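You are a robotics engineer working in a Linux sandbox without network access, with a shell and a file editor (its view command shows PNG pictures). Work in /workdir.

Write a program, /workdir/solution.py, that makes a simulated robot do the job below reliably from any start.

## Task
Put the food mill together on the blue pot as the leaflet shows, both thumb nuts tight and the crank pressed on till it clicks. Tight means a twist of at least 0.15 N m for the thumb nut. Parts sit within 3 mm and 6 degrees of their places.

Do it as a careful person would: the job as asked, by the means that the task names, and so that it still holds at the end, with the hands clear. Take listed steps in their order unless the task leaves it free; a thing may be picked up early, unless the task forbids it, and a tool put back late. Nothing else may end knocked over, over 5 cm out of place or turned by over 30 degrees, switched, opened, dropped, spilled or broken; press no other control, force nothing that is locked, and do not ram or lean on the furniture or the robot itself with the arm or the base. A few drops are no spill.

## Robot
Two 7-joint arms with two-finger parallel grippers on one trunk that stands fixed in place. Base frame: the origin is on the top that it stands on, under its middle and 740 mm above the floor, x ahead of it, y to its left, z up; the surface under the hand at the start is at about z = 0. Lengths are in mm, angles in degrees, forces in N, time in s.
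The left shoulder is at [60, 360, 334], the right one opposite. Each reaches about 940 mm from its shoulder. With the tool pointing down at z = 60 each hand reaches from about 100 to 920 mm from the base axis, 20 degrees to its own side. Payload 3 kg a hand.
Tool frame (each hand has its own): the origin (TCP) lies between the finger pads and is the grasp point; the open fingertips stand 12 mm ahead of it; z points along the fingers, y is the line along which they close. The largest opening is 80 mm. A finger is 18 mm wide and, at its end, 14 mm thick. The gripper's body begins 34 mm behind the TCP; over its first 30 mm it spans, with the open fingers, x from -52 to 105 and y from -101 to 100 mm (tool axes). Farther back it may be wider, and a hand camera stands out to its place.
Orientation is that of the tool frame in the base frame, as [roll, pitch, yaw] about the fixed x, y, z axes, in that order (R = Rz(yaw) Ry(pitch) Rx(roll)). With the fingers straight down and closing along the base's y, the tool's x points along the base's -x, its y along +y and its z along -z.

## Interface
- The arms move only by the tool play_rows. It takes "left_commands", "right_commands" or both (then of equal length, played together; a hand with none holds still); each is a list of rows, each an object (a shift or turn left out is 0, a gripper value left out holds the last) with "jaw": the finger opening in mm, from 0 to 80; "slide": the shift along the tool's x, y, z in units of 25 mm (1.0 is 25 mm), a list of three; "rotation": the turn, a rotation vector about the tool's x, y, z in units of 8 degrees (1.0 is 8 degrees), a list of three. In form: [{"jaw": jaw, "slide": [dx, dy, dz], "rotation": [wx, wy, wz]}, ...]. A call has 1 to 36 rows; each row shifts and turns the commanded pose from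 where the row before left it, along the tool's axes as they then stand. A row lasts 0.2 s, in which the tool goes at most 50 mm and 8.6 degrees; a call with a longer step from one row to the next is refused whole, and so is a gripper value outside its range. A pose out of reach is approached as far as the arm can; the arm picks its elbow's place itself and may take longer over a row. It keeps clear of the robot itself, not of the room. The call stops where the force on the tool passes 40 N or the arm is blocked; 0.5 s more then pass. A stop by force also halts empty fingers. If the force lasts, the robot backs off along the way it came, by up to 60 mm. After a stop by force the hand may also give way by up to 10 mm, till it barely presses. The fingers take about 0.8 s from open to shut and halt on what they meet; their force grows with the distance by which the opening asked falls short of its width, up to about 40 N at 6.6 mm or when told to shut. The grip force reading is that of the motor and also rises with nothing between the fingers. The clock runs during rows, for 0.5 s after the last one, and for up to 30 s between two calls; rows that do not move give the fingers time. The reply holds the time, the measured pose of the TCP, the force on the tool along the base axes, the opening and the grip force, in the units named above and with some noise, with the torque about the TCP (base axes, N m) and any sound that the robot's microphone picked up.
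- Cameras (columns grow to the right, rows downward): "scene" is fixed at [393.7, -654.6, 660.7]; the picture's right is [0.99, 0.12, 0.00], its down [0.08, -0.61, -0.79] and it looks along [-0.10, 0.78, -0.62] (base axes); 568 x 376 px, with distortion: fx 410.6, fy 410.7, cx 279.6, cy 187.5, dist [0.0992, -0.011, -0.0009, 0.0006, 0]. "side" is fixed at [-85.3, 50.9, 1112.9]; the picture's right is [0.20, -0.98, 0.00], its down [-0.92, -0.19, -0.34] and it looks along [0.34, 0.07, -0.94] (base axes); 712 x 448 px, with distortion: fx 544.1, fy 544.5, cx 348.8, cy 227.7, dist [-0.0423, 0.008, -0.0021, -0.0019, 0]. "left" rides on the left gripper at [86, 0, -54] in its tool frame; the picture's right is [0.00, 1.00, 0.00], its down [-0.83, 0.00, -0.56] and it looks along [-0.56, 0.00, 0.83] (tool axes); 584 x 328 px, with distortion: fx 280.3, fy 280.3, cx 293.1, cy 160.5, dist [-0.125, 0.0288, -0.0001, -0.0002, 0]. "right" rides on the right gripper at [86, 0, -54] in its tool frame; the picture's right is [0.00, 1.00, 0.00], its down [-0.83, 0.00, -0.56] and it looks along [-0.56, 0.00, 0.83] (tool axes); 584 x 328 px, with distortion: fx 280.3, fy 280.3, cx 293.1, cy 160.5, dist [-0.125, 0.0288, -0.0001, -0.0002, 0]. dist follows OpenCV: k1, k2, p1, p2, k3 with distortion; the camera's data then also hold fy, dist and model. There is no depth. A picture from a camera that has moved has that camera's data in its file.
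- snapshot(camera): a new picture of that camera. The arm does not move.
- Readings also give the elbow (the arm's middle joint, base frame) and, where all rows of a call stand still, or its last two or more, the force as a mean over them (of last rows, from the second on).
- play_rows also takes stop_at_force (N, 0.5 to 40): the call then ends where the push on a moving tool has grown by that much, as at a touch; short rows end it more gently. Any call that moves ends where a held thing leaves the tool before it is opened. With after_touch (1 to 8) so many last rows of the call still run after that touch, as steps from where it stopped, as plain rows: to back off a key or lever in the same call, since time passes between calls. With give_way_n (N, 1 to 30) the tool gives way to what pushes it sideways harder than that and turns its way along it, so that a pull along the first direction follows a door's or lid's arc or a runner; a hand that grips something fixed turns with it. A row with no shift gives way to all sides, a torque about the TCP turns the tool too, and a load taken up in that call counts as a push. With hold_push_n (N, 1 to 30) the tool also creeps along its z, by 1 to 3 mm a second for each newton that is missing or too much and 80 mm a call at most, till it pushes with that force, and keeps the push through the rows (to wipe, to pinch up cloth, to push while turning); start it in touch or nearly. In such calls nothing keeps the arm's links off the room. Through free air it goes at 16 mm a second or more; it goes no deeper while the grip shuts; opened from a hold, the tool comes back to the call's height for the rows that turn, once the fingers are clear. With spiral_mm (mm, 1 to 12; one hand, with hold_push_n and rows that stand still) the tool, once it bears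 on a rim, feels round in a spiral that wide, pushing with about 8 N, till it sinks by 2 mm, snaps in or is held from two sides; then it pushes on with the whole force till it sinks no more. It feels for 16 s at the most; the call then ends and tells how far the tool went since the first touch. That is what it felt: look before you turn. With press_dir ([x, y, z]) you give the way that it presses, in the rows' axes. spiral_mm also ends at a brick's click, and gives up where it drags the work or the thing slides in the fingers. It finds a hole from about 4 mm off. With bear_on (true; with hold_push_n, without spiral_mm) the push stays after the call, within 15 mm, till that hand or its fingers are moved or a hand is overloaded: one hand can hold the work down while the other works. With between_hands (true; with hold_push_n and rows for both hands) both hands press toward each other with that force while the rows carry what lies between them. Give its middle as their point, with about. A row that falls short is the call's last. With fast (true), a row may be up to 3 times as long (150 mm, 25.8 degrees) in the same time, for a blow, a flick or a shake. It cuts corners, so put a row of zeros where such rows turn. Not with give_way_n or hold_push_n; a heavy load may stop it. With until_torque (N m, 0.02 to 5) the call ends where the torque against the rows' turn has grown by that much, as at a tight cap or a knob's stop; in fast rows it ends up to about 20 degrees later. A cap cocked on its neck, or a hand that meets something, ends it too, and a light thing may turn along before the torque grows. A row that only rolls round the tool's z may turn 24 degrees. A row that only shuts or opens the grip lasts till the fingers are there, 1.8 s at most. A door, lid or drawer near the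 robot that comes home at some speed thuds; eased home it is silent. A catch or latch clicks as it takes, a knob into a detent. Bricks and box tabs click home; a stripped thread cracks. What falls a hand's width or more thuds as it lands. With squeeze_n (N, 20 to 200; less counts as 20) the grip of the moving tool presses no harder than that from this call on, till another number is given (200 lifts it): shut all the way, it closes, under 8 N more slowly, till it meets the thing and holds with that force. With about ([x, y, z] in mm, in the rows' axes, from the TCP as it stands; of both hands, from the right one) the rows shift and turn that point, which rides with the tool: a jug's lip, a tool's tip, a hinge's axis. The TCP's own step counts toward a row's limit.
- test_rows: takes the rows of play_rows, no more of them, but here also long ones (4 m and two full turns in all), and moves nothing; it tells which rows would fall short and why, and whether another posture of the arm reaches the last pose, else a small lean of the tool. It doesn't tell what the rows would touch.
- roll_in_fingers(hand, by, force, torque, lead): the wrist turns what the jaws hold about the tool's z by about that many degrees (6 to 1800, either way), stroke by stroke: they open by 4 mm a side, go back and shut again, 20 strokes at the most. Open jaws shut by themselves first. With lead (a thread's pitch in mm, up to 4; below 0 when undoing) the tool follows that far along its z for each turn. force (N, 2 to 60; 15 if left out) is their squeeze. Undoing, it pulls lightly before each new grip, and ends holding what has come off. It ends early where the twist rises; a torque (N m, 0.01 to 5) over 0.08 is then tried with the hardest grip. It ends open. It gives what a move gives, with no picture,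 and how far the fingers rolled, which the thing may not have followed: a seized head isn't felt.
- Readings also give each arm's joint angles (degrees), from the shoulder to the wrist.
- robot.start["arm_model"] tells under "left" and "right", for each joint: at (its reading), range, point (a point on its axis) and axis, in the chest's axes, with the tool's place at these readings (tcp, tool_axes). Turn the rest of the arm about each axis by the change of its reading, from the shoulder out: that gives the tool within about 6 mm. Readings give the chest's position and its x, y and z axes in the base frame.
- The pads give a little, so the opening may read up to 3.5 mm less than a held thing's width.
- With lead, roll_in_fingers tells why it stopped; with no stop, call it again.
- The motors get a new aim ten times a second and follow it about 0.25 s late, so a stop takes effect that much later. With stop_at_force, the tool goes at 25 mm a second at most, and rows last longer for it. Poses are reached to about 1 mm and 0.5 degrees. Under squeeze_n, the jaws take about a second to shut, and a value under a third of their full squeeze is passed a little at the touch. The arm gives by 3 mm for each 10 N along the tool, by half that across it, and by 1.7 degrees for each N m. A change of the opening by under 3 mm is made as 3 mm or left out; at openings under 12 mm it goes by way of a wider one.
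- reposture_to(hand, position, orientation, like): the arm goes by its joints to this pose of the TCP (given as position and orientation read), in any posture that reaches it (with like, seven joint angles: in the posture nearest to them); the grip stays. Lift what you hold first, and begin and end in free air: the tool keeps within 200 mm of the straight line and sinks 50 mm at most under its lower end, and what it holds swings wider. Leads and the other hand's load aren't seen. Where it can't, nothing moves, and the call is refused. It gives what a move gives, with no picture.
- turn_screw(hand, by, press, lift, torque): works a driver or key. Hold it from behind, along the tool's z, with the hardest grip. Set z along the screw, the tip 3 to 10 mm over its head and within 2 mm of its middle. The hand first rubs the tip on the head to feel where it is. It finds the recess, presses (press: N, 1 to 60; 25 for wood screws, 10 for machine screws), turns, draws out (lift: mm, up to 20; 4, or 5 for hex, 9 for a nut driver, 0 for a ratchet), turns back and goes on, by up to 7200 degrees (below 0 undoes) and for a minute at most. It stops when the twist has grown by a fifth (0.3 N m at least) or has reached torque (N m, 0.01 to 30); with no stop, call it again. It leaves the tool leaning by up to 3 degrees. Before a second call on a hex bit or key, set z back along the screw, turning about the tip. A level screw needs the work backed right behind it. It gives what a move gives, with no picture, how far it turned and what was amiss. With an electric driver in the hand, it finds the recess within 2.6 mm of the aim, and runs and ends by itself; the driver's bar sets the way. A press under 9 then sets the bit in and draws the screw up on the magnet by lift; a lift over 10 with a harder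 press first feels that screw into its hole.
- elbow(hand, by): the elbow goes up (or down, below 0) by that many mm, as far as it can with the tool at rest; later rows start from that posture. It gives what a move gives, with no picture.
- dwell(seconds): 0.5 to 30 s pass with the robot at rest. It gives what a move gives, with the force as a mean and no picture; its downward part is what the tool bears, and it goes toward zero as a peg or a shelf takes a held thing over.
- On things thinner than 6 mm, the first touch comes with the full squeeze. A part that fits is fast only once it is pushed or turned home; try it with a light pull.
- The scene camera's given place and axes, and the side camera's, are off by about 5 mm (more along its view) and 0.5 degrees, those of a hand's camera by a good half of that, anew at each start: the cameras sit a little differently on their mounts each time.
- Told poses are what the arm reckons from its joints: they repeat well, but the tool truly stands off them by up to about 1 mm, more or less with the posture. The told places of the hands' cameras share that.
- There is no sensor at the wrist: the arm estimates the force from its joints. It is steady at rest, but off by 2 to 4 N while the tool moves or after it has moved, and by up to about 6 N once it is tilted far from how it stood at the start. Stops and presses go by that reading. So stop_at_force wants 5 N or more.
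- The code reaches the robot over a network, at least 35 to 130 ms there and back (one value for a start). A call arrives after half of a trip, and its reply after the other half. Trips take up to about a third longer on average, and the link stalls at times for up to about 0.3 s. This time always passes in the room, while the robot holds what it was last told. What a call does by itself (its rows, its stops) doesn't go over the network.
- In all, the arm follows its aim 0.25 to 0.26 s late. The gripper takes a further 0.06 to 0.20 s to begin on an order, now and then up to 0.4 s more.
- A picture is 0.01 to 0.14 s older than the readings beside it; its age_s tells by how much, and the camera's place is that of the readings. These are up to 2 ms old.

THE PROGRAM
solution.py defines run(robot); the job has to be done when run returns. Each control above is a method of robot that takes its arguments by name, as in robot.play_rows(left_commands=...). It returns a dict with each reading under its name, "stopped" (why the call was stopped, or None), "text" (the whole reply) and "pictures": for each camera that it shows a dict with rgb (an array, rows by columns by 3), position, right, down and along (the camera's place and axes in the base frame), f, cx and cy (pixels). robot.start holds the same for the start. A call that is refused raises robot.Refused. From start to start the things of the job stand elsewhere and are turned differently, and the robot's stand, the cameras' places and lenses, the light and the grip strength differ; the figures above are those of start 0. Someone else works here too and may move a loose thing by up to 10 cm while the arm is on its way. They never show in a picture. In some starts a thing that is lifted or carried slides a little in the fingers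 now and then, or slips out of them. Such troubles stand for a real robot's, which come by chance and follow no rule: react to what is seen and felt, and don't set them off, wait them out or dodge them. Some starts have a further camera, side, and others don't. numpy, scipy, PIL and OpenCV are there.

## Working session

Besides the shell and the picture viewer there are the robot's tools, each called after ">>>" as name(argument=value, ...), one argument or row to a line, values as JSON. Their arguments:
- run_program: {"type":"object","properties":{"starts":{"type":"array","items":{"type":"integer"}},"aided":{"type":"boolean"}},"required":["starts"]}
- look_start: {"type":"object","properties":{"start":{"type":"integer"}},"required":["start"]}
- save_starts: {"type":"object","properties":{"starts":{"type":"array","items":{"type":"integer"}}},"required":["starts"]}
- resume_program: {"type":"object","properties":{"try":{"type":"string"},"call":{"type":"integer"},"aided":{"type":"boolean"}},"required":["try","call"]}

Start 0 reads:
t: 0.0
left_position: [524.2, 420.0, 301.0]
left_orientation: [180.0, 0.0, -180.0]
left_contact_force: [0.0, 0.0, 0.0]
left_ft_torque: [0.0, 0.0, 0.0]
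left_opening: 79.9
left_grip_force: 0.1
left_joint angles: [-8.5, -11.5, 1.1, 136.4, 0.3, 55.1, -7.6]
left_elbow: [78.1, 361.0, 660.0]
right_position: [593.4, -64.1, 295.5]
right_orientation: [-180.0, 0.0, 180.0]
right_contact_force: [0.0, 0.0, 0.0]
right_ft_torque: [0.0, 0.0, 0.0]
right_opening: 79.9
right_grip_force: 0.0
right_joint angles: [25.1, 12.5, 4.2, 107.8, -1.1, 59.8, 29.8]
right_elbow: [191.9, -292.2, 624.9]
chest position: [-0.0, -0.0, 334.1]
chest axes: [[1.0, 0.0, 0.0], [0.0, 1.0, 0.0], [0.0, 0.0, 1.0]]
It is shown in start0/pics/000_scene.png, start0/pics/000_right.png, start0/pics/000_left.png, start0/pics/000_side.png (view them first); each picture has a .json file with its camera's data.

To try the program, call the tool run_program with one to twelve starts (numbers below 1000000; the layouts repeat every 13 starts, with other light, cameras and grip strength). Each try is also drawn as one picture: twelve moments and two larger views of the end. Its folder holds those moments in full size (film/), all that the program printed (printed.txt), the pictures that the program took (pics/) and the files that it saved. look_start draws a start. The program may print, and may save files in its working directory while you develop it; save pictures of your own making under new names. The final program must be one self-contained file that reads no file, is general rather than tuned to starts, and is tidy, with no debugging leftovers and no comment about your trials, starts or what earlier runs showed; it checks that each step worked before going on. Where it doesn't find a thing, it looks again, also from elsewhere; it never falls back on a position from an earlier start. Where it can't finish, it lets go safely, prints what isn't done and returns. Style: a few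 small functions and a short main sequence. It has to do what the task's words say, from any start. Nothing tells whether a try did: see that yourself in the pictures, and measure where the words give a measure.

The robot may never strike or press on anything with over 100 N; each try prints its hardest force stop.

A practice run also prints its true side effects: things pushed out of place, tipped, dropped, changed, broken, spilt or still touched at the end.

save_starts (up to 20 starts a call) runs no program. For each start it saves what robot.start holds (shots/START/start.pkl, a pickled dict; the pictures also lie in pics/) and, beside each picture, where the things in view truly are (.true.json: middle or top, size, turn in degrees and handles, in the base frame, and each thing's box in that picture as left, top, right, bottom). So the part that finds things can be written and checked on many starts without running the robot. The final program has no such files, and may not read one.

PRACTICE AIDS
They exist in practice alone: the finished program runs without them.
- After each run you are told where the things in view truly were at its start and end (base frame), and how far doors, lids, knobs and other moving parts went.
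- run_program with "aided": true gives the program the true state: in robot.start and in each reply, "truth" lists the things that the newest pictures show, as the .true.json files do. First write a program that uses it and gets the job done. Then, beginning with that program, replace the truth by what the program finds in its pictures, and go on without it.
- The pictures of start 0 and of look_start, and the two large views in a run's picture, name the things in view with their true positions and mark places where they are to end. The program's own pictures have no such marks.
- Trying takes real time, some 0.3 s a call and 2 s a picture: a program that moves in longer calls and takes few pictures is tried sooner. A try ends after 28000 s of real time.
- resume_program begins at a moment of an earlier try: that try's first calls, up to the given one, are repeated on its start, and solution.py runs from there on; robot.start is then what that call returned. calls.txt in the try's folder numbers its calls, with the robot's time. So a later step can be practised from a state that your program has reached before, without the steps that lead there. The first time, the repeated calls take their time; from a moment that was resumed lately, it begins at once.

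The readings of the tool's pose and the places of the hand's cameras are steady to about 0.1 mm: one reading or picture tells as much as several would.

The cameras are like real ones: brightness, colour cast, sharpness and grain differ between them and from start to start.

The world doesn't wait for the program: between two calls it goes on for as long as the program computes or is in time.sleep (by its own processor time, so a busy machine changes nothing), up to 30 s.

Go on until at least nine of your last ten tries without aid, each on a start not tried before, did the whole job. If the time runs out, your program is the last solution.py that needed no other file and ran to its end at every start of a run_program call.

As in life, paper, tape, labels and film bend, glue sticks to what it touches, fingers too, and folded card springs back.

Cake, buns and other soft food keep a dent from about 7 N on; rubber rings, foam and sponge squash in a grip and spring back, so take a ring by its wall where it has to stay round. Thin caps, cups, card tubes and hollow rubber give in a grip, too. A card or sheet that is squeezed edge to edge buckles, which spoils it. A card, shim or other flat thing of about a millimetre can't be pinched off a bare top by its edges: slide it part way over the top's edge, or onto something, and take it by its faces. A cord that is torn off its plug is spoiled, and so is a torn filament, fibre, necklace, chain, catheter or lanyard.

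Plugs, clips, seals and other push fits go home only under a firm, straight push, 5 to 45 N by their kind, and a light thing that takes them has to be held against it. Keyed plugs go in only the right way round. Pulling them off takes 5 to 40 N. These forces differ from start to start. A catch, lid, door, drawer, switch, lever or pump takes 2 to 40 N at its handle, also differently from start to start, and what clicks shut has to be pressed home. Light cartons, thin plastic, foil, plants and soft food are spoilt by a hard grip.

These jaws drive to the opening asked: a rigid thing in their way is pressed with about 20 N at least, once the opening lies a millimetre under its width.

```bash
cd /workdir; ls -laR . | head -50; cat start0/pics/*.json; nproc; free -g; python3 -c "import numpy, scipy, cv2, PIL; print(numpy.__version__, scipy.__version__, cv2.__version__)"
```

```text
.:
total 16
drwxr-xr-x  4 agent agent 4096 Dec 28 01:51 .
drwxr-xr-x 22 root  root  4096 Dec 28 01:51 ..
drwxr-xr-x  2 agent agent 4096 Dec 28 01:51 pics
drwxr-xr-x  3 agent agent 4096 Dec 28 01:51 start0

./pics:
total 8
drwxr-xr-x 2 agent agent 4096 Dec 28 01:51 .
drwxr-xr-x 4 agent agent 4096 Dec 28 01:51 ..

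./start0:
total 12
drwxr-xr-x 3 agent agent 4096 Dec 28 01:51 .
drwxr-xr-x 4 agent agent 4096 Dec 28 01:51 ..
drwxr-xr-x 2 agent agent 4096 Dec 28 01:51 pics

./start0/pics:
total 1252
drwxr-xr-x 2 agent agent   4096 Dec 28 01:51 .
drwxr-xr-x 3 agent agent   4096 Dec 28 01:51 ..
-rw-r--r-- 1 agent agent    269 Jan  1  1970 000_left.json
-rw-r--r-- 1 agent agent 250196 Jan  1  1970 000_left.png
-rw-r--r-- 1 agent agent    270 Jan  1  1970 000_right.json
-rw-r--r-- 1 agent agent 240886 Jan  1  1970 000_right.png
-rw-r--r-- 1 agent agent    272 Jan  1  1970 000_scene.json
-rw-r--r-- 1 agent agent 340848 Jan  1  1970 000_scene.png
-rw-r--r-- 1 agent agent    272 Jan  1  1970 000_side.json
-rw-r--r-- 1 agent agent 417255 Jan  1  1970 000_side.png
{"position": [437.6, 419.1, 355.8], "right": [-0.0012, 1.0, 0.0011], "down": [0.8265, 0.0003, 0.563], "along": [0.563, 0.0016, -0.8265], "f": 280.3, "cx": 293.1, "cy": 160.5, "fy": 280.3, "dist": [-0.125, 0.0288, -0.0001, -0.0002, 0], "model": "radial", "age_s": 0.092}{"position": [507.1, -64.0, 349.1], "right": [-0.0006, 1.0, 0.0007], "down": [0.8266, 0.0001, 0.5628], "along": [0.5628, 0.001, -0.8266], "f": 280.3, "cx": 293.1, "cy": 160.5, "fy": 280.3, "dist": [-0.125, 0.0288, -0.0001, -0.0002, 0], "model": "radial", "age_s": 0.081}{"position": [393.7, -654.6, 660.7], "right": [0.9924, 0.1228, 0.0], "down": [0.0755, -0.6105, -0.7884], "along": [-0.0968, 0.7824, -0.6151], "f": 410.6, "cx": 279.6, "cy": 187.5, "fy": 410.7, "dist": [0.0992, -0.011, -0.0009, 0.0006, 0], "model": "radial", "age_s": 0.08}{"position": [-85.3, 50.9, 1112.9], "right": [0.2004, -0.9797, 0.0], "down": [-0.92, -0.1882, -0.3438], "along": [0.3368, 0.0689, -0.9391], "f": 544.1, "cx": 348.8, "cy": 227.7, "fy": 544.5, "dist": [-0.0423, 0.008, -0.0021, -0.0019, 0],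 "model": "radial", "age_s": 0.068}2
               total        used        free      shared  buff/cache   available
Mem:               3           0           3           0           0           3
Swap:              0           0           0
2.3.5 1.16.1 4.12.0
```

View /workdir/start0/pics/000_scene.png

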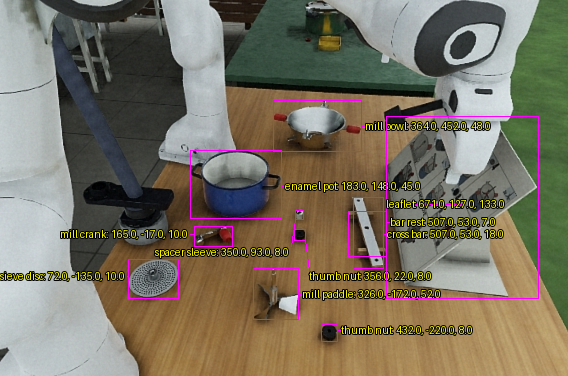

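View /workdir/start0/pics/000_right.png

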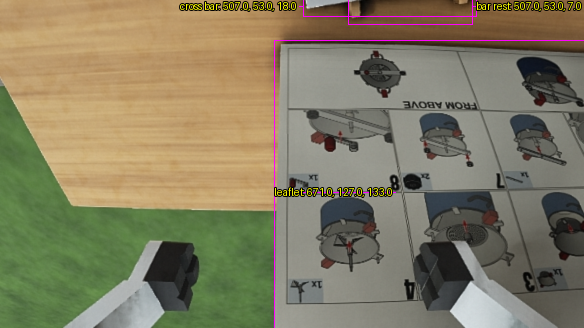

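View /workdir/start0/pics/000_left.png

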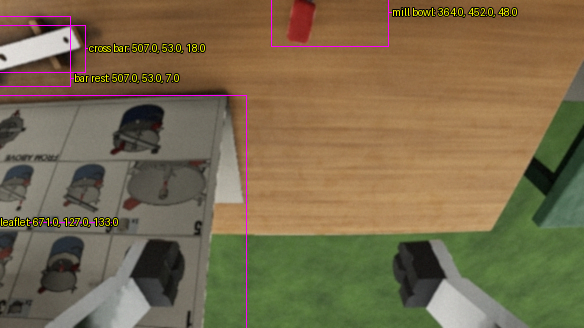

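View /workdir/start0/pics/000_side.png

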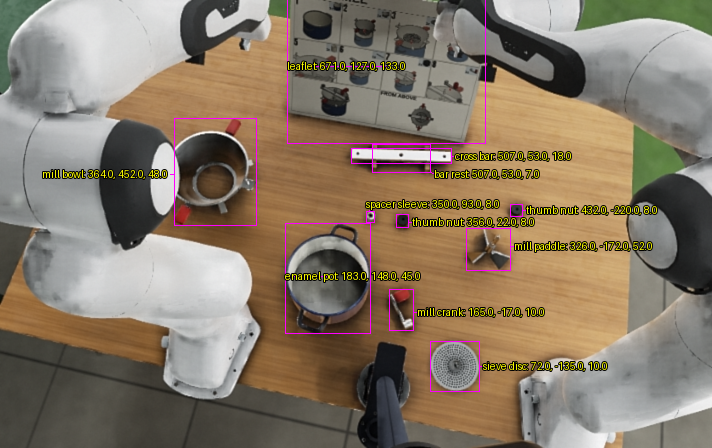

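>>> save_starts(
  starts=[0,1,2,3,4,5,6,7,8,9,10,11,12],
)

```text
shots/0: start.pkl, pics/000_scene.true.json, pics/000_right.true.json, pics/000_left.true.json, pics/000_side.true.json
shots/1: start.pkl, pics/000_scene.true.json, pics/000_right.true.json, pics/000_left.true.json, pics/000_side.true.json
shots/2: start.pkl, pics/000_scene.true.json, pics/000_right.true.json, pics/000_left.true.json, pics/000_side.true.json
shots/3: start.pkl, pics/000_scene.true.json, pics/000_right.true.json, pics/000_left.true.json, pics/000_side.true.json
shots/4: start.pkl, pics/000_scene.true.json, pics/000_right.true.json, pics/000_left.true.json, pics/000_side.true.json
shots/5: start.pkl, pics/000_scene.true.json, pics/000_right.true.json, pics/000_left.true.json, pics/000_side.true.json
shots/6: start.pkl, pics/000_scene.true.json, pics/000_right.true.json, pics/000_left.true.json, pics/000_side.true.json
shots/7: start.pkl, pics/000_scene.true.json, pics/000_right.true.json, pics/000_left.true.json, pics/000_side.true.json
shots/8: start.pkl, pics/000_scene.true.json, pics/000_right.true.json, pics/000_left.true.json, pics/000_side.true.json
shots/9: start.pkl, pics/000_scene.true.json, pics/000_right.true.json, pics/000_left.true.json, pics/000_side.true.json
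shots/10: start.pkl, pics/000_scene.true.json, pics/000_right.true.json, pics/000_left.true.json, pics/000_side.true.json
shots/11: start.pkl, pics/000_scene.true.json, pics/000_right.true.json, pics/000_left.true.json, pics/000_side.true.json
shots/12: start.pkl, pics/000_scene.true.json, pics/000_right.true.json, pics/000_left.true.json, pics/000_side.true.json
```

```bash
cd /workdir; ls -R shots | head -40; cat shots/0/pics/*scene.true.json 2>/dev/null || find shots/0
```

```text
shots:
0
1
10
11
12
2
3
4
5
6
7
8
9

shots/0:
pics
start.pkl

shots/0/pics:
000_left.json
000_left.png
000_left.true.json
000_right.json
000_right.png
000_right.true.json
000_scene.json
000_scene.png
000_scene.true.json
000_side.json
000_side.png
000_side.true.json

shots/1:
pics
start.pkl

shots/1/pics:
000_left.json
000_left.png
{"time_s": 0.0, "things": [{"name": "enamel pot", "centre": [183.0, 148.0, 45.0], "size": [164.0, 235.0, 90.0], "yaw": -98.0, "tilt": 0, "foot_top_z": [0.0, 90.0], "box": [190, 150, 281, 218]}, {"name": "mill bowl", "centre": [364.0, 452.0, 48.0], "size": [222.0, 268.0, 95.0], "yaw": 78.0, "tilt": 0, "foot_top_z": [0.0, 95.0], "box": [273, 100, 361, 151]}, {"name": "sieve disc", "centre": [72.0, -135.0, 10.0], "size": [97.0, 97.0, 19.0], "yaw": 88.0, "tilt": 0, "foot_top_z": [0.0, 19.0], "box": [128, 259, 178, 298]}, {"name": "mill paddle", "centre": [326.0, -172.0, 52.0], "size": [87.0, 90.0, 104.0], "yaw": -10.0, "tilt": 0, "foot_top_z": [0.0, 105.0], "box": [253, 268, 298, 319]}, {"name": "spacer sleeve", "centre": [350.0, 93.0, 8.0], "size": [18.0, 17.0, 16.0], "yaw": -25.0, "tilt": 0, "foot_top_z": [0.0, 17.0], "box": [295, 210, 303, 219]}, {"name": "cross bar", "centre": [507.0, 53.0, 18.0], "size": [224.0, 24.0, 8.0], "yaw": -80.0, "tilt": 0, "foot_top_z":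 [14.0, 22.0], "box": [353, 197, 383, 268]}, {"name": "thumb nut", "centre": [356.0, 22.0, 8.0], "size": [26.0, 25.0, 16.0], "yaw": 136.0, "tilt": 0, "foot_top_z": [0.0, 16.0], "box": [294, 229, 305, 240]}, {"name": "thumb nut", "centre": [432.0, -220.0, 8.0], "size": [26.0, 25.0, 16.0], "yaw": -8.0, "tilt": 0, "foot_top_z": [0.0, 16.0], "box": [321, 324, 337, 341]}, {"name": "mill crank", "centre": [165.0, -17.0, 10.0], "size": [78.0, 22.0, 39.0], "yaw": 36.0, "tilt": 91, "foot_top_z": [-3.0, 23.0], "box": [194, 226, 232, 246]}, {"name": "leaflet", "centre": [671.0, 127.0, 133.0], "size": [420.0, 193.0, 265.0], "yaw": -89.0, "tilt": 0, "foot_top_z": [0.0, 265.0], "box": [386, 116, 538, 298]}, {"name": "bar rest", "centre": [507.0, 53.0, 7.0], "size": [130.0, 60.0, 14.0], "yaw": -80.0, "tilt": 0, "foot_top_z": [0.0, 14.0], "box": [348, 211, 386, 256]}]}
```

```bash
cd /workdir; cat > /tmp/show.py <<'E'
import json,pickle,glob
for s in range(13):
    d=pickle.load(open(f'shots/{s}/start.pkl','rb'))
    print('---',s,list(d['pictures']), d['left_position'],d['right_position'],d['left_orientation'],d['right_orientation'], d['chest position'])
    T={}
    for f in glob.glob(f'shots/{s}/pics/*.true.json'):
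        for t in json.load(open(f))['things']:
            T[(t['name'],tuple(t['centre']))]=t
    for k in sorted(T):
        t=T[k]; print('  ',t['name'],t['centre'],t['size'],t['yaw'],t['tilt'],t['foot_top_z'],{a:b for a,b in t.items() if a not in('name','centre','size','yaw','tilt','foot_top_z','box')})
d=pickle.load(open(f'shots/0/start.pkl','rb'))
for k,v in d.items():
    if k!='pictures': print(k,v)
print({k:v for k,v in d['pictures']['left'].items() if k!='rgb'})
E
python3 /tmp/show.py
```

```text
--- 0 ['scene', 'right', 'left', 'side'] [524.2, 420.0, 301.0] [593.4, -64.1, 295.5] [180.0, 0.0, -180.0] [-180.0, 0.0, 180.0] [-0.0, -0.0, 334.1]
   bar rest [507.0, 53.0, 7.0] [130.0, 60.0, 14.0] -80.0 0 [0.0, 14.0] {}
   cross bar [507.0, 53.0, 18.0] [224.0, 24.0, 8.0] -80.0 0 [14.0, 22.0] {}
   enamel pot [183.0, 148.0, 45.0] [164.0, 235.0, 90.0] -98.0 0 [0.0, 90.0] {}
   leaflet [671.0, 127.0, 133.0] [420.0, 193.0, 265.0] -89.0 0 [0.0, 265.0] {}
   mill bowl [364.0, 452.0, 48.0] [222.0, 268.0, 95.0] 78.0 0 [0.0, 95.0] {}
   mill crank [165.0, -17.0, 10.0] [78.0, 22.0, 39.0] 36.0 91 [-3.0, 23.0] {}
   mill paddle [326.0, -172.0, 52.0] [87.0, 90.0, 104.0] -10.0 0 [0.0, 105.0] {}
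   sieve disc [72.0, -135.0, 10.0] [97.0, 97.0, 19.0] 88.0 0 [0.0, 19.0] {}
   spacer sleeve [350.0, 93.0, 8.0] [18.0, 17.0, 16.0] -25.0 0 [0.0, 17.0] {}
   thumb nut [356.0, 22.0, 8.0] [26.0, 25.0, 16.0] 136.0 0 [0.0, 16.0] {}
   thumb nut [432.0, -220.0, 8.0] [26.0, 25.0, 16.0] -8.0 0 [0.0, 16.0] {}
--- 1 ['scene', 'right', 'left', 'side'] [472.6, 315.3, 276.9] [506.5, -187.4, 344.5] [-179.9, 0.0, -179.9] [180.0, 0.0, 180.0] [0.1, -0.1, 334.0]
   bar rest [416.0, -89.0, 7.0] [130.0, 60.0, 14.0] -79.0 0 [0.0, 14.0] {}
   cross bar [416.0, -89.0, 18.0] [224.0, 24.0, 8.0] -79.0 0 [14.0, 22.0] {}
   enamel pot [405.0, 168.0, 45.0] [164.0, 235.0, 90.0] -77.0 0 [0.0, 90.0] {}
   leaflet [689.0, 239.0, 133.0] [420.0, 193.0, 265.0] -83.0 0 [0.0, 265.0] {}
   mill bowl [305.0, 513.0, 48.0] [222.0, 268.0, 95.0] 21.0 0 [0.0, 95.0] {}
   mill crank [304.0, -183.0, 10.0] [78.0, 22.0, 39.0] 0.0 91 [-3.0, 23.0] {}
   mill paddle [244.0, -284.0, 52.0] [87.0, 90.0, 104.0] 62.0 0 [0.0, 105.0] {}
   sieve disc [158.0, -7.0, 10.0] [97.0, 97.0, 19.0] -74.0 0 [0.0, 19.0] {}
   spacer sleeve [299.0, -46.0, 8.0] [18.0, 17.0, 16.0] -23.0 0 [0.0, 17.0] {}
   thumb nut [202.0, 157.0, 8.0] [26.0, 25.0, 16.0] -1.0 0 [0.0, 16.0] {}
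   thumb nut [494.0, -4.0, 8.0] [26.0, 25.0, 16.0] 20.0 0 [0.0, 16.0] {}
--- 2 ['scene', 'right', 'left', 'side'] [435.4, 276.3, 333.4] [626.2, -124.9, 282.0] [-180.0, 0.0, 180.0] [-180.0, 0.1, 180.0] [-0.1, -0.0, 333.9]
   bar rest [340.0, 283.0, 7.0] [130.0, 60.0, 14.0] 97.0 0 [0.0, 14.0] {}
   cross bar [340.0, 283.0, 18.0] [224.0, 24.0, 8.0] 97.0 0 [14.0, 22.0] {}
   enamel pot [468.0, 1.0, 45.0] [164.0, 235.0, 90.0] 175.0 0 [0.0, 90.0] {}
   mill bowl [576.0, -336.0, 48.0] [222.0, 268.0, 95.0] -65.0 0 [0.0, 95.0] {}
   mill crank [609.0, 41.0, 10.0] [78.0, 22.0, 39.0] -101.0 91 [-3.0, 23.0] {}
   mill paddle [398.0, 463.0, 52.0] [87.0, 90.0, 104.0] -5.0 0 [0.0, 105.0] {}
   sieve disc [625.0, 223.0, 10.0] [97.0, 97.0, 19.0] -5.0 0 [0.0, 19.0] {}
   spacer sleeve [691.0, 326.0, 8.0] [18.0, 17.0, 16.0] -99.0 0 [0.0, 17.0] {}
   thumb nut [337.0, 48.0, 8.0] [26.0, 25.0, 16.0] 116.0 0 [0.0, 16.0] {}
   thumb nut [518.0, 210.0, 8.0] [26.0, 25.0, 16.0] -62.0 0 [0.0, 16.0] {}
--- 3 ['scene', 'right', 'left', 'side'] [427.4, 382.9, 369.0] [555.6, -77.6, 291.2] [180.0, 0.0, -179.9] [180.0, 0.1, -179.9] [-0.0, -0.0, 333.8]
   bar rest [328.0, 29.0, 7.0] [130.0, 60.0, 14.0] 179.0 0 [0.0, 14.0] {}
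   cross bar [328.0, 29.0, 18.0] [224.0, 24.0, 8.0] 179.0 0 [14.0, 22.0] {}
   enamel pot [622.0, 82.0, 45.0] [164.0, 235.0, 90.0] 172.0 0 [0.0, 90.0] {}
   leaflet [674.0, -263.0, 133.0] [420.0, 193.0, 265.0] 176.0 0 [0.0, 265.0] {}
   mill bowl [925.0, 89.0, 48.0] [222.0, 268.0, 95.0] -67.0 0 [0.0, 95.0] {}
   mill crank [326.0, 349.0, 10.0] [78.0, 22.0, 39.0] -72.0 91 [-3.0, 23.0] {}
   mill paddle [84.0, 168.0, 52.0] [87.0, 90.0, 104.0] -9.0 0 [0.0, 105.0] {}
   sieve disc [433.0, 236.0, 10.0] [97.0, 97.0, 19.0] -97.0 0 [0.0, 19.0] {}
   spacer sleeve [357.0, -109.0, 8.0] [18.0, 17.0, 16.0] 20.0 0 [0.0, 17.0] {}
   thumb nut [224.0, 243.0, 8.0] [26.0, 25.0, 16.0] 128.0 0 [0.0, 16.0] {}
   thumb nut [348.0, 124.0, 8.0] [26.0, 25.0, 16.0] -102.0 0 [0.0, 16.0] {}
--- 4 ['scene', 'right', 'left', 'side'] [479.4, 396.0, 311.9] [586.1, -63.5, 351.0] [180.0, 0.0, -179.9] [-180.0, -0.1, -180.0] [-0.1, 0.0, 334.1]
   bar rest [333.0, -45.0, 7.0] [130.0, 60.0, 14.0] -176.0 0 [0.0, 14.0] {}
   cross bar [333.0, -45.0, 18.0] [224.0, 24.0, 8.0] -176.0 0 [14.0, 22.0] {}
   enamel pot [543.0, 151.0, 45.0] [164.0, 235.0, 90.0] 105.0 0 [0.0, 90.0] {}
   leaflet [665.0, -269.0, 133.0] [420.0, 193.0, 265.0] -169.0 0 [0.0, 265.0] {}
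   mill bowl [871.0, 103.0, 48.0] [222.0, 268.0, 95.0] -164.0 0 [0.0, 95.0] {}
   mill crank [525.0, -41.0, 10.0] [78.0, 22.0, 39.0] 113.0 91 [-3.0, 23.0] {}
   mill paddle [133.0, -82.0, 52.0] [87.0, 90.0, 104.0] -157.0 0 [0.0, 105.0] {}
   sieve disc [283.0, 296.0, 10.0] [97.0, 97.0, 19.0] 154.0 0 [0.0, 19.0] {}
   spacer sleeve [631.0, -85.0, 8.0] [18.0, 17.0, 16.0] -19.0 0 [0.0, 17.0] {}
   thumb nut [101.0, 80.0, 8.0] [26.0, 25.0, 16.0] 54.0 0 [0.0, 16.0] {}
   thumb nut [305.0, 127.0, 8.0] [26.0, 25.0, 16.0] 76.0 0 [0.0, 16.0] {}
--- 5 ['scene', 'right', 'left', 'side'] [552.2, 382.5, 275.2] [552.3, -92.6, 341.5] [180.0, 0.0, 179.9] [180.0, 0.1, -179.9] [-0.1, -0.1, 334.0]
   bar rest [350.0, 200.0, 7.0] [130.0, 60.0, 14.0] 88.0 0 [0.0, 14.0] {}
   cross bar [350.0, 200.0, 18.0] [224.0, 24.0, 8.0] 88.0 0 [14.0, 22.0] {}
   enamel pot [473.0, -48.0, 45.0] [164.0, 235.0, 90.0] -92.0 0 [0.0, 90.0] {}
   leaflet [182.0, -75.0, 133.0] [420.0, 193.0, 265.0] 91.0 0 [0.0, 265.0] {}
   mill bowl [470.0, -321.0, 48.0] [222.0, 268.0, 95.0] -107.0 0 [0.0, 95.0] {}
   mill crank [601.0, 348.0, 10.0] [78.0, 22.0, 39.0] -30.0 91 [-3.0, 23.0] {}
   mill paddle [342.0, 388.0, 52.0] [87.0, 90.0, 104.0] 149.0 0 [0.0, 105.0] {}
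   sieve disc [654.0, 218.0, 10.0] [97.0, 97.0, 19.0] 18.0 0 [0.0, 19.0] {}
   spacer sleeve [444.0, 208.0, 8.0] [18.0, 17.0, 16.0] -23.0 0 [0.0, 17.0] {}
   thumb nut [544.0, 224.0, 8.0] [26.0, 25.0, 16.0] 57.0 0 [0.0, 16.0] {}
   thumb nut [610.0, 115.0, 8.0] [26.0, 25.0, 16.0] 164.0 0 [0.0, 16.0] {}
--- 6 ['scene', 'right', 'left', 'side'] [518.4, 465.7, 307.6] [594.1, -36.2, 365.5] [180.0, 0.0, 180.0] [-180.0, 0.0, -180.0] [0.0, -0.1, 334.0]
   bar rest [311.0, 284.0, 7.0] [130.0, 60.0, 14.0] 80.0 0 [0.0, 14.0] {}
   cross bar [311.0, 284.0, 18.0] [224.0, 24.0, 8.0] 80.0 0 [14.0, 22.0] {}
   enamel pot [524.0, 20.0, 45.0] [164.0, 235.0, 90.0] 20.0 0 [0.0, 90.0] {}
   mill bowl [572.0, -281.0, 48.0] [222.0, 268.0, 95.0] -7.0 0 [0.0, 95.0] {}
   mill crank [543.0, 414.0, 10.0] [78.0, 22.0, 39.0] 90.0 91 [-3.0, 23.0] {}
   mill paddle [356.0, 488.0, 52.0] [87.0, 90.0, 104.0] -155.0 0 [0.0, 105.0] {}
   sieve disc [512.0, 228.0, 10.0] [97.0, 97.0, 19.0] 85.0 0 [0.0, 19.0] {}
   spacer sleeve [634.0, 248.0, 8.0] [18.0, 17.0, 16.0] -121.0 0 [0.0, 17.0] {}
   thumb nut [348.0, 112.0, 8.0] [26.0, 25.0, 16.0] 37.0 0 [0.0, 16.0] {}
   thumb nut [707.0, 308.0, 8.0] [26.0, 25.0, 16.0] -177.0 0 [0.0, 16.0] {}
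--- 7 ['scene', 'right', 'left', 'side'] [601.9, 349.1, 328.8] [547.2, -186.0, 373.4] [180.0, 0.0, 180.0] [179.9, 0.1, 179.9] [0.0, -0.0, 333.8]
   bar rest [483.0, -76.0, 7.0] [130.0, 60.0, 14.0] -89.0 0 [0.0, 14.0] {}
   cross bar [483.0, -76.0, 18.0] [224.0, 24.0, 8.0] -89.0 0 [14.0, 22.0] {}
   enamel pot [204.0, 196.0, 45.0] [164.0, 235.0, 90.0] -83.0 0 [0.0, 90.0] {}
   leaflet [681.0, 139.0, 133.0] [420.0, 193.0, 265.0] -100.0 0 [0.0, 265.0] {}
   mill bowl [290.0, 510.0, 48.0] [222.0, 268.0, 95.0] -109.0 0 [0.0, 95.0] {}
   mill crank [122.0, -19.0, 10.0] [78.0, 22.0, 39.0] 135.0 91 [-3.0, 23.0] {}
   mill paddle [293.0, -153.0, 52.0] [87.0, 90.0, 104.0] -22.0 0 [0.0, 105.0] {}
   sieve disc [419.0, 220.0, 10.0] [97.0, 97.0, 19.0] -162.0 0 [0.0, 19.0] {}
   spacer sleeve [309.0, -312.0, 8.0] [18.0, 17.0, 16.0] 102.0 0 [0.0, 17.0] {}
   thumb nut [154.0, -173.0, 8.0] [26.0, 25.0, 16.0] 94.0 0 [0.0, 16.0] {}
   thumb nut [396.0, -186.0, 8.0] [26.0, 25.0, 16.0] 154.0 0 [0.0, 16.0] {}
--- 8 ['scene', 'right', 'left', 'side'] [485.0, -5.2, 270.4] [395.0, -407.6, 344.0] [180.0, 0.0, -180.0] [-180.0, 0.1, 179.9] [0.0, -0.1, 333.9]
   bar rest [409.0, -466.0, 7.0] [130.0, 60.0, 14.0] -107.0 0 [0.0, 14.0] {}
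   cross bar [409.0, -466.0, 18.0] [224.0, 24.0, 8.0] -107.0 0 [14.0, 22.0] {}
   enamel pot [357.0, -197.0, 45.0] [164.0, 235.0, 90.0] -1.0 0 [0.0, 90.0] {}
   leaflet [671.0, -208.0, 133.0] [420.0, 193.0, 265.0] -103.0 0 [0.0, 265.0] {}
   mill bowl [360.0, 116.0, 48.0] [222.0, 268.0, 95.0] -8.0 0 [0.0, 95.0] {}
   mill crank [307.0, -611.0, 10.0] [78.0, 22.0, 39.0] 164.0 91 [-3.0, 23.0] {}
   mill paddle [156.0, -654.0, 52.0] [87.0, 90.0, 104.0] -57.0 0 [0.0, 105.0] {}
   sieve disc [195.0, -295.0, 10.0] [97.0, 97.0, 19.0] -97.0 0 [0.0, 19.0] {}
   spacer sleeve [242.0, -417.0, 8.0] [18.0, 17.0, 16.0] -50.0 0 [0.0, 17.0] {}
   thumb nut [471.0, -191.0, 8.0] [26.0, 25.0, 16.0] 91.0 0 [0.0, 16.0] {}
   thumb nut [526.0, -533.0, 8.0] [26.0, 25.0, 16.0] 15.0 0 [0.0, 16.0] {}
--- 9 ['scene', 'right', 'left', 'side'] [566.3, 347.2, 322.0] [608.1, -103.3, 363.5] [-180.0, 0.0, 179.8] [-180.0, -0.1, -180.0] [0.1, 0.1, 333.9]
   bar rest [321.0, 171.0, 7.0] [130.0, 60.0, 14.0] 90.0 0 [0.0, 14.0] {}
   cross bar [321.0, 171.0, 18.0] [224.0, 24.0, 8.0] 90.0 0 [14.0, 22.0] {}
   enamel pot [505.0, -18.0, 45.0] [164.0, 235.0, 90.0] 3.0 0 [0.0, 90.0] {}
   mill bowl [441.0, -409.0, 48.0] [222.0, 268.0, 95.0] -144.0 0 [0.0, 95.0] {}
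   mill crank [394.0, 389.0, 10.0] [78.0, 22.0, 39.0] -138.0 91 [-3.0, 23.0] {}
   mill paddle [504.0, 375.0, 52.0] [87.0, 90.0, 104.0] -88.0 0 [0.0, 105.0] {}
   sieve disc [717.0, 91.0, 10.0] [97.0, 97.0, 19.0] -154.0 0 [0.0, 19.0] {}
   spacer sleeve [391.0, 147.0, 8.0] [18.0, 17.0, 16.0] 61.0 0 [0.0, 17.0] {}
   thumb nut [386.0, 26.0, 8.0] [26.0, 25.0, 16.0] -9.0 0 [0.0, 16.0] {}
   thumb nut [646.0, 197.0, 8.0] [26.0, 25.0, 16.0] 25.0 0 [0.0, 16.0] {}
--- 10 ['scene', 'right', 'left', 'side'] [557.2, -55.6, 345.8] [421.3, -521.0, 311.8] [180.0, 0.0, -180.0] [180.0, 0.0, -180.0] [0.0, -0.1, 334.0]
   bar rest [472.0, -461.0, 7.0] [130.0, 60.0, 14.0] -92.0 0 [0.0, 14.0] {}
   cross bar [472.0, -461.0, 18.0] [224.0, 24.0, 8.0] -92.0 0 [14.0, 22.0] {}
   enamel pot [318.0, -279.0, 45.0] [164.0, 235.0, 90.0] 2.0 0 [0.0, 90.0] {}
   leaflet [686.0, -140.0, 133.0] [420.0, 193.0, 265.0] -82.0 0 [0.0, 265.0] {}
   mill bowl [390.0, 38.0, 48.0] [222.0, 268.0, 95.0] -167.0 0 [0.0, 95.0] {}
   mill crank [290.0, -487.0, 10.0] [78.0, 22.0, 39.0] 174.0 91 [-3.0, 23.0] {}
   mill paddle [391.0, -683.0, 52.0] [87.0, 90.0, 104.0] 165.0 0 [0.0, 105.0] {}
   sieve disc [200.0, -615.0, 10.0] [97.0, 97.0, 19.0] 151.0 0 [0.0, 19.0] {}
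   spacer sleeve [521.0, -163.0, 8.0] [18.0, 17.0, 16.0] -48.0 0 [0.0, 17.0] {}
   thumb nut [438.0, -213.0, 8.0] [26.0, 25.0, 16.0] -123.0 0 [0.0, 16.0] {}
   thumb nut [551.0, -552.0, 8.0] [26.0, 25.0, 16.0] 123.0 0 [0.0, 16.0] {}
--- 11 ['scene', 'right', 'left', 'side'] [463.6, 291.1, 345.8] [551.3, -127.9, 353.4] [-180.0, 0.0, 180.0] [-180.0, 0.0, 180.0] [0.0, -0.0, 334.1]
   bar rest [425.0, -65.0, 7.0] [130.0, 60.0, 14.0] -114.0 0 [0.0, 14.0] {}
   cross bar [425.0, -65.0, 18.0] [224.0, 24.0, 8.0] -114.0 0 [14.0, 22.0] {}
   enamel pot [281.0, 173.0, 45.0] [164.0, 235.0, 90.0] -76.0 0 [0.0, 90.0] {}
   leaflet [692.0, 180.0, 133.0] [420.0, 193.0, 265.0] -81.0 0 [0.0, 265.0] {}
   mill bowl [378.0, 428.0, 48.0] [222.0, 268.0, 95.0] -88.0 0 [0.0, 95.0] {}
   mill crank [253.0, -252.0, 10.0] [78.0, 22.0, 39.0] 175.0 91 [-3.0, 23.0] {}
   mill paddle [422.0, -262.0, 52.0] [87.0, 90.0, 104.0] 38.0 0 [0.0, 105.0] {}
   sieve disc [209.0, -50.0, 10.0] [97.0, 97.0, 19.0] -118.0 0 [0.0, 19.0] {}
   spacer sleeve [474.0, 132.0, 8.0] [18.0, 17.0, 16.0] 167.0 0 [0.0, 17.0] {}
   thumb nut [117.0, -212.0, 8.0] [26.0, 25.0, 16.0] 2.0 0 [0.0, 16.0] {}
   thumb nut [520.0, 270.0, 8.0] [26.0, 25.0, 16.0] 142.0 0 [0.0, 16.0] {}
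--- 12 ['scene', 'right', 'left', 'side'] [450.8, 498.0, 333.2] [558.3, -62.7, 291.0] [-180.0, 0.0, -180.0] [-180.0, 0.0, -180.0] [-0.1, -0.1, 333.9]
   bar rest [532.0, -84.0, 7.0] [130.0, 60.0, 14.0] -86.0 0 [0.0, 14.0] {}
   cross bar [532.0, -84.0, 18.0] [224.0, 24.0, 8.0] -86.0 0 [14.0, 22.0] {}
   enamel pot [266.0, 187.0, 45.0] [164.0, 235.0, 90.0] -90.0 0 [0.0, 90.0] {}
   leaflet [636.0, 275.0, 133.0] [420.0, 193.0, 265.0] -93.0 0 [0.0, 265.0] {}
   mill bowl [299.0, 504.0, 48.0] [222.0, 268.0, 95.0] -123.0 0 [0.0, 95.0] {}
   mill crank [131.0, -91.0, 10.0] [78.0, 22.0, 39.0] -82.0 91 [-3.0, 23.0] {}
   mill paddle [417.0, -272.0, 52.0] [87.0, 90.0, 104.0] -128.0 0 [0.0, 105.0] {}
   sieve disc [280.0, -52.0, 10.0] [97.0, 97.0, 19.0] -122.0 0 [0.0, 19.0] {}
   spacer sleeve [338.0, 302.0, 8.0] [18.0, 17.0, 16.0] 9.0 0 [0.0, 17.0] {}
   thumb nut [353.0, 58.0, 8.0] [26.0, 25.0, 16.0] 176.0 0 [0.0, 16.0] {}
   thumb nut [474.0, 186.0, 8.0] [26.0, 25.0, 16.0] -137.0 0 [0.0, 16.0] {}
stopped None
text t: 0.0
left_position: [524.2, 420.0, 301.0]
left_orientation: [180.0, 0.0, -180.0]
left_contact_force: [0.0, 0.0, 0.0]
left_ft_torque: [0.0, 0.0, 0.0]
left_opening: 79.9
left_grip_force: 0.1
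left_joint angles: [-8.5, -11.5, 1.1, 136.4, 0.3, 55.1, -7.6]
left_elbow: [78.1, 361.0, 660.0]
right_position: [593.4, -64.1, 295.5]
right_orientation: [-180.0, 0.0, 180.0]
right_contact_force: [0.0, 0.0, 0.0]
right_ft_torque: [0.0, 0.0, 0.0]
right_opening: 79.9
right_grip_force: 0.0
right_joint angles: [25.1, 12.5, 4.2, 107.8, -1.1, 59.8, 29.8]
right_elbow: [191.9, -292.2, 624.9]
chest position: [-0.0, -0.0, 334.1]
chest axes: [[1.0, 0.0, 0.0], [0.0, 1.0, 0.0], [0.0, 0.0, 1.0]]
t 0.0
left_position [524.2, 420.0, 301.0]
left_orientation [180.0, 0.0, -180.0]
left_contact_force [0.0, 0.0, 0.0]
left_ft_torque [0.0, 0.0, 0.0]
left_opening 79.9
left_grip_force 0.1
left_joint angles [-8.5, -11.5, 1.1, 136.4, 0.3, 55.1, -7.6]
left_elbow [78.1, 361.0, 660.0]
right_position [593.4, -64.1, 295.5]
right_orientation [-180.0, 0.0, 180.0]
right_contact_force [0.0, 0.0, 0.0]
right_ft_torque [0.0, 0.0, 0.0]
right_opening 79.9
right_grip_force 0.0
right_joint angles [25.1, 12.5, 4.2, 107.8, -1.1, 59.8, 29.8]
right_elbow [191.9, -292.2, 624.9]
chest position [-0.0, -0.0, 334.1]
chest axes [[1.0, 0.0, 0.0], [0.0, 1.0, 0.0], [0.0, 0.0, 1.0]]
arm_model {'left': {'at': [-8.51, -11.48, 1.09, 136.41, 0.26, 55.05, -7.6], 'range': [[-164.0, 164.0], [-99.0, 99.0], [-164.0, 164.0], [6.0, 174.0], [-164.0, 164.0], [-33.0, 179.0], [-209.0, 119.0]], 'point': [[60.0, 360.0, 0.0], [60.0, 360.0, 0.0], [-2.2, 350.7, 309.7], [78.0, 361.1, 326.1], [436.9, 408.6, 173.9], [436.9, 408.6, 173.9], [524.2, 420.2, 67.0]], 'axis': [[0.0, 0.0, -1.0], [-0.148, 0.989, 0.0], [0.1969, 0.0295, -0.98], [-0.1296, 0.9916, 0.0038], [-0.8127, -0.1084, 0.5725], [-0.1321, 0.9912, 0.0001], [-0.0004, -0.0001, 1.0]], 'slides': [False, False, False, False, False, False, False], 'tcp': [524.2, 420.2, -33.0], 'tool_axes': [[-1.0, 0.0001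, -0.0004], [0.0001, 1.0, 0.0001], [0.0004, 0.0001, -1.0]]}, 'right': {'at': [25.07, 12.48, 4.23, 107.79, -1.06, 59.76, 29.75], 'range': [[-164.0, 164.0], [-99.0, 99.0], [-164.0, 164.0], [6.0, 174.0], [-164.0, 164.0], [-33.0, 179.0], [-209.0, 119.0]], 'point': [[60.0, -360.0, 0.0], [60.0, -360.0, 0.0], [121.9, -331.1, 308.6], [192.0, -291.5, 290.8], [516.9, -107.7, 168.7], [516.9, -107.7, 168.7], [593.4, -64.0, 61.7]], 'axis': [[0.0, 0.0, 1.0], [-0.4238, 0.9058, 0.0], [0.1957, 0.0916, 0.9764], [-0.4878, 0.8728, 0.0159], [0.7502, 0.4285, -0.5036], [-0.496, 0.8683, 0.0], [0.0, 0.0, -1.0]], 'slides': [False, False, False, False, False, False, False], 'tcp': [593.4, -64.0, -38.3], 'tool_axes': [[-1.0, 0.0004, 0.0], [0.0004, 1.0, 0.0], [0.0, 0.0, -1.0]]}}
{'position': array([437.6, 419.1, 355.8]), 'right': array([-0.0012,  1.    ,  0.0011]), 'down': array([8.265e-01, 3.000e-04, 5.630e-01]), 'along': array([ 0.563 ,  0.0016, -0.8265]), 'f': 280.3, 'cx': 293.1, 'cy': 160.5, 'fy': 280.3, 'dist': array([-1.25e-01,  2.88e-02, -1.00e-04, -2.00e-04,  0.00e+00]), 'model': 'radial', 'age_s': 0.092}
```

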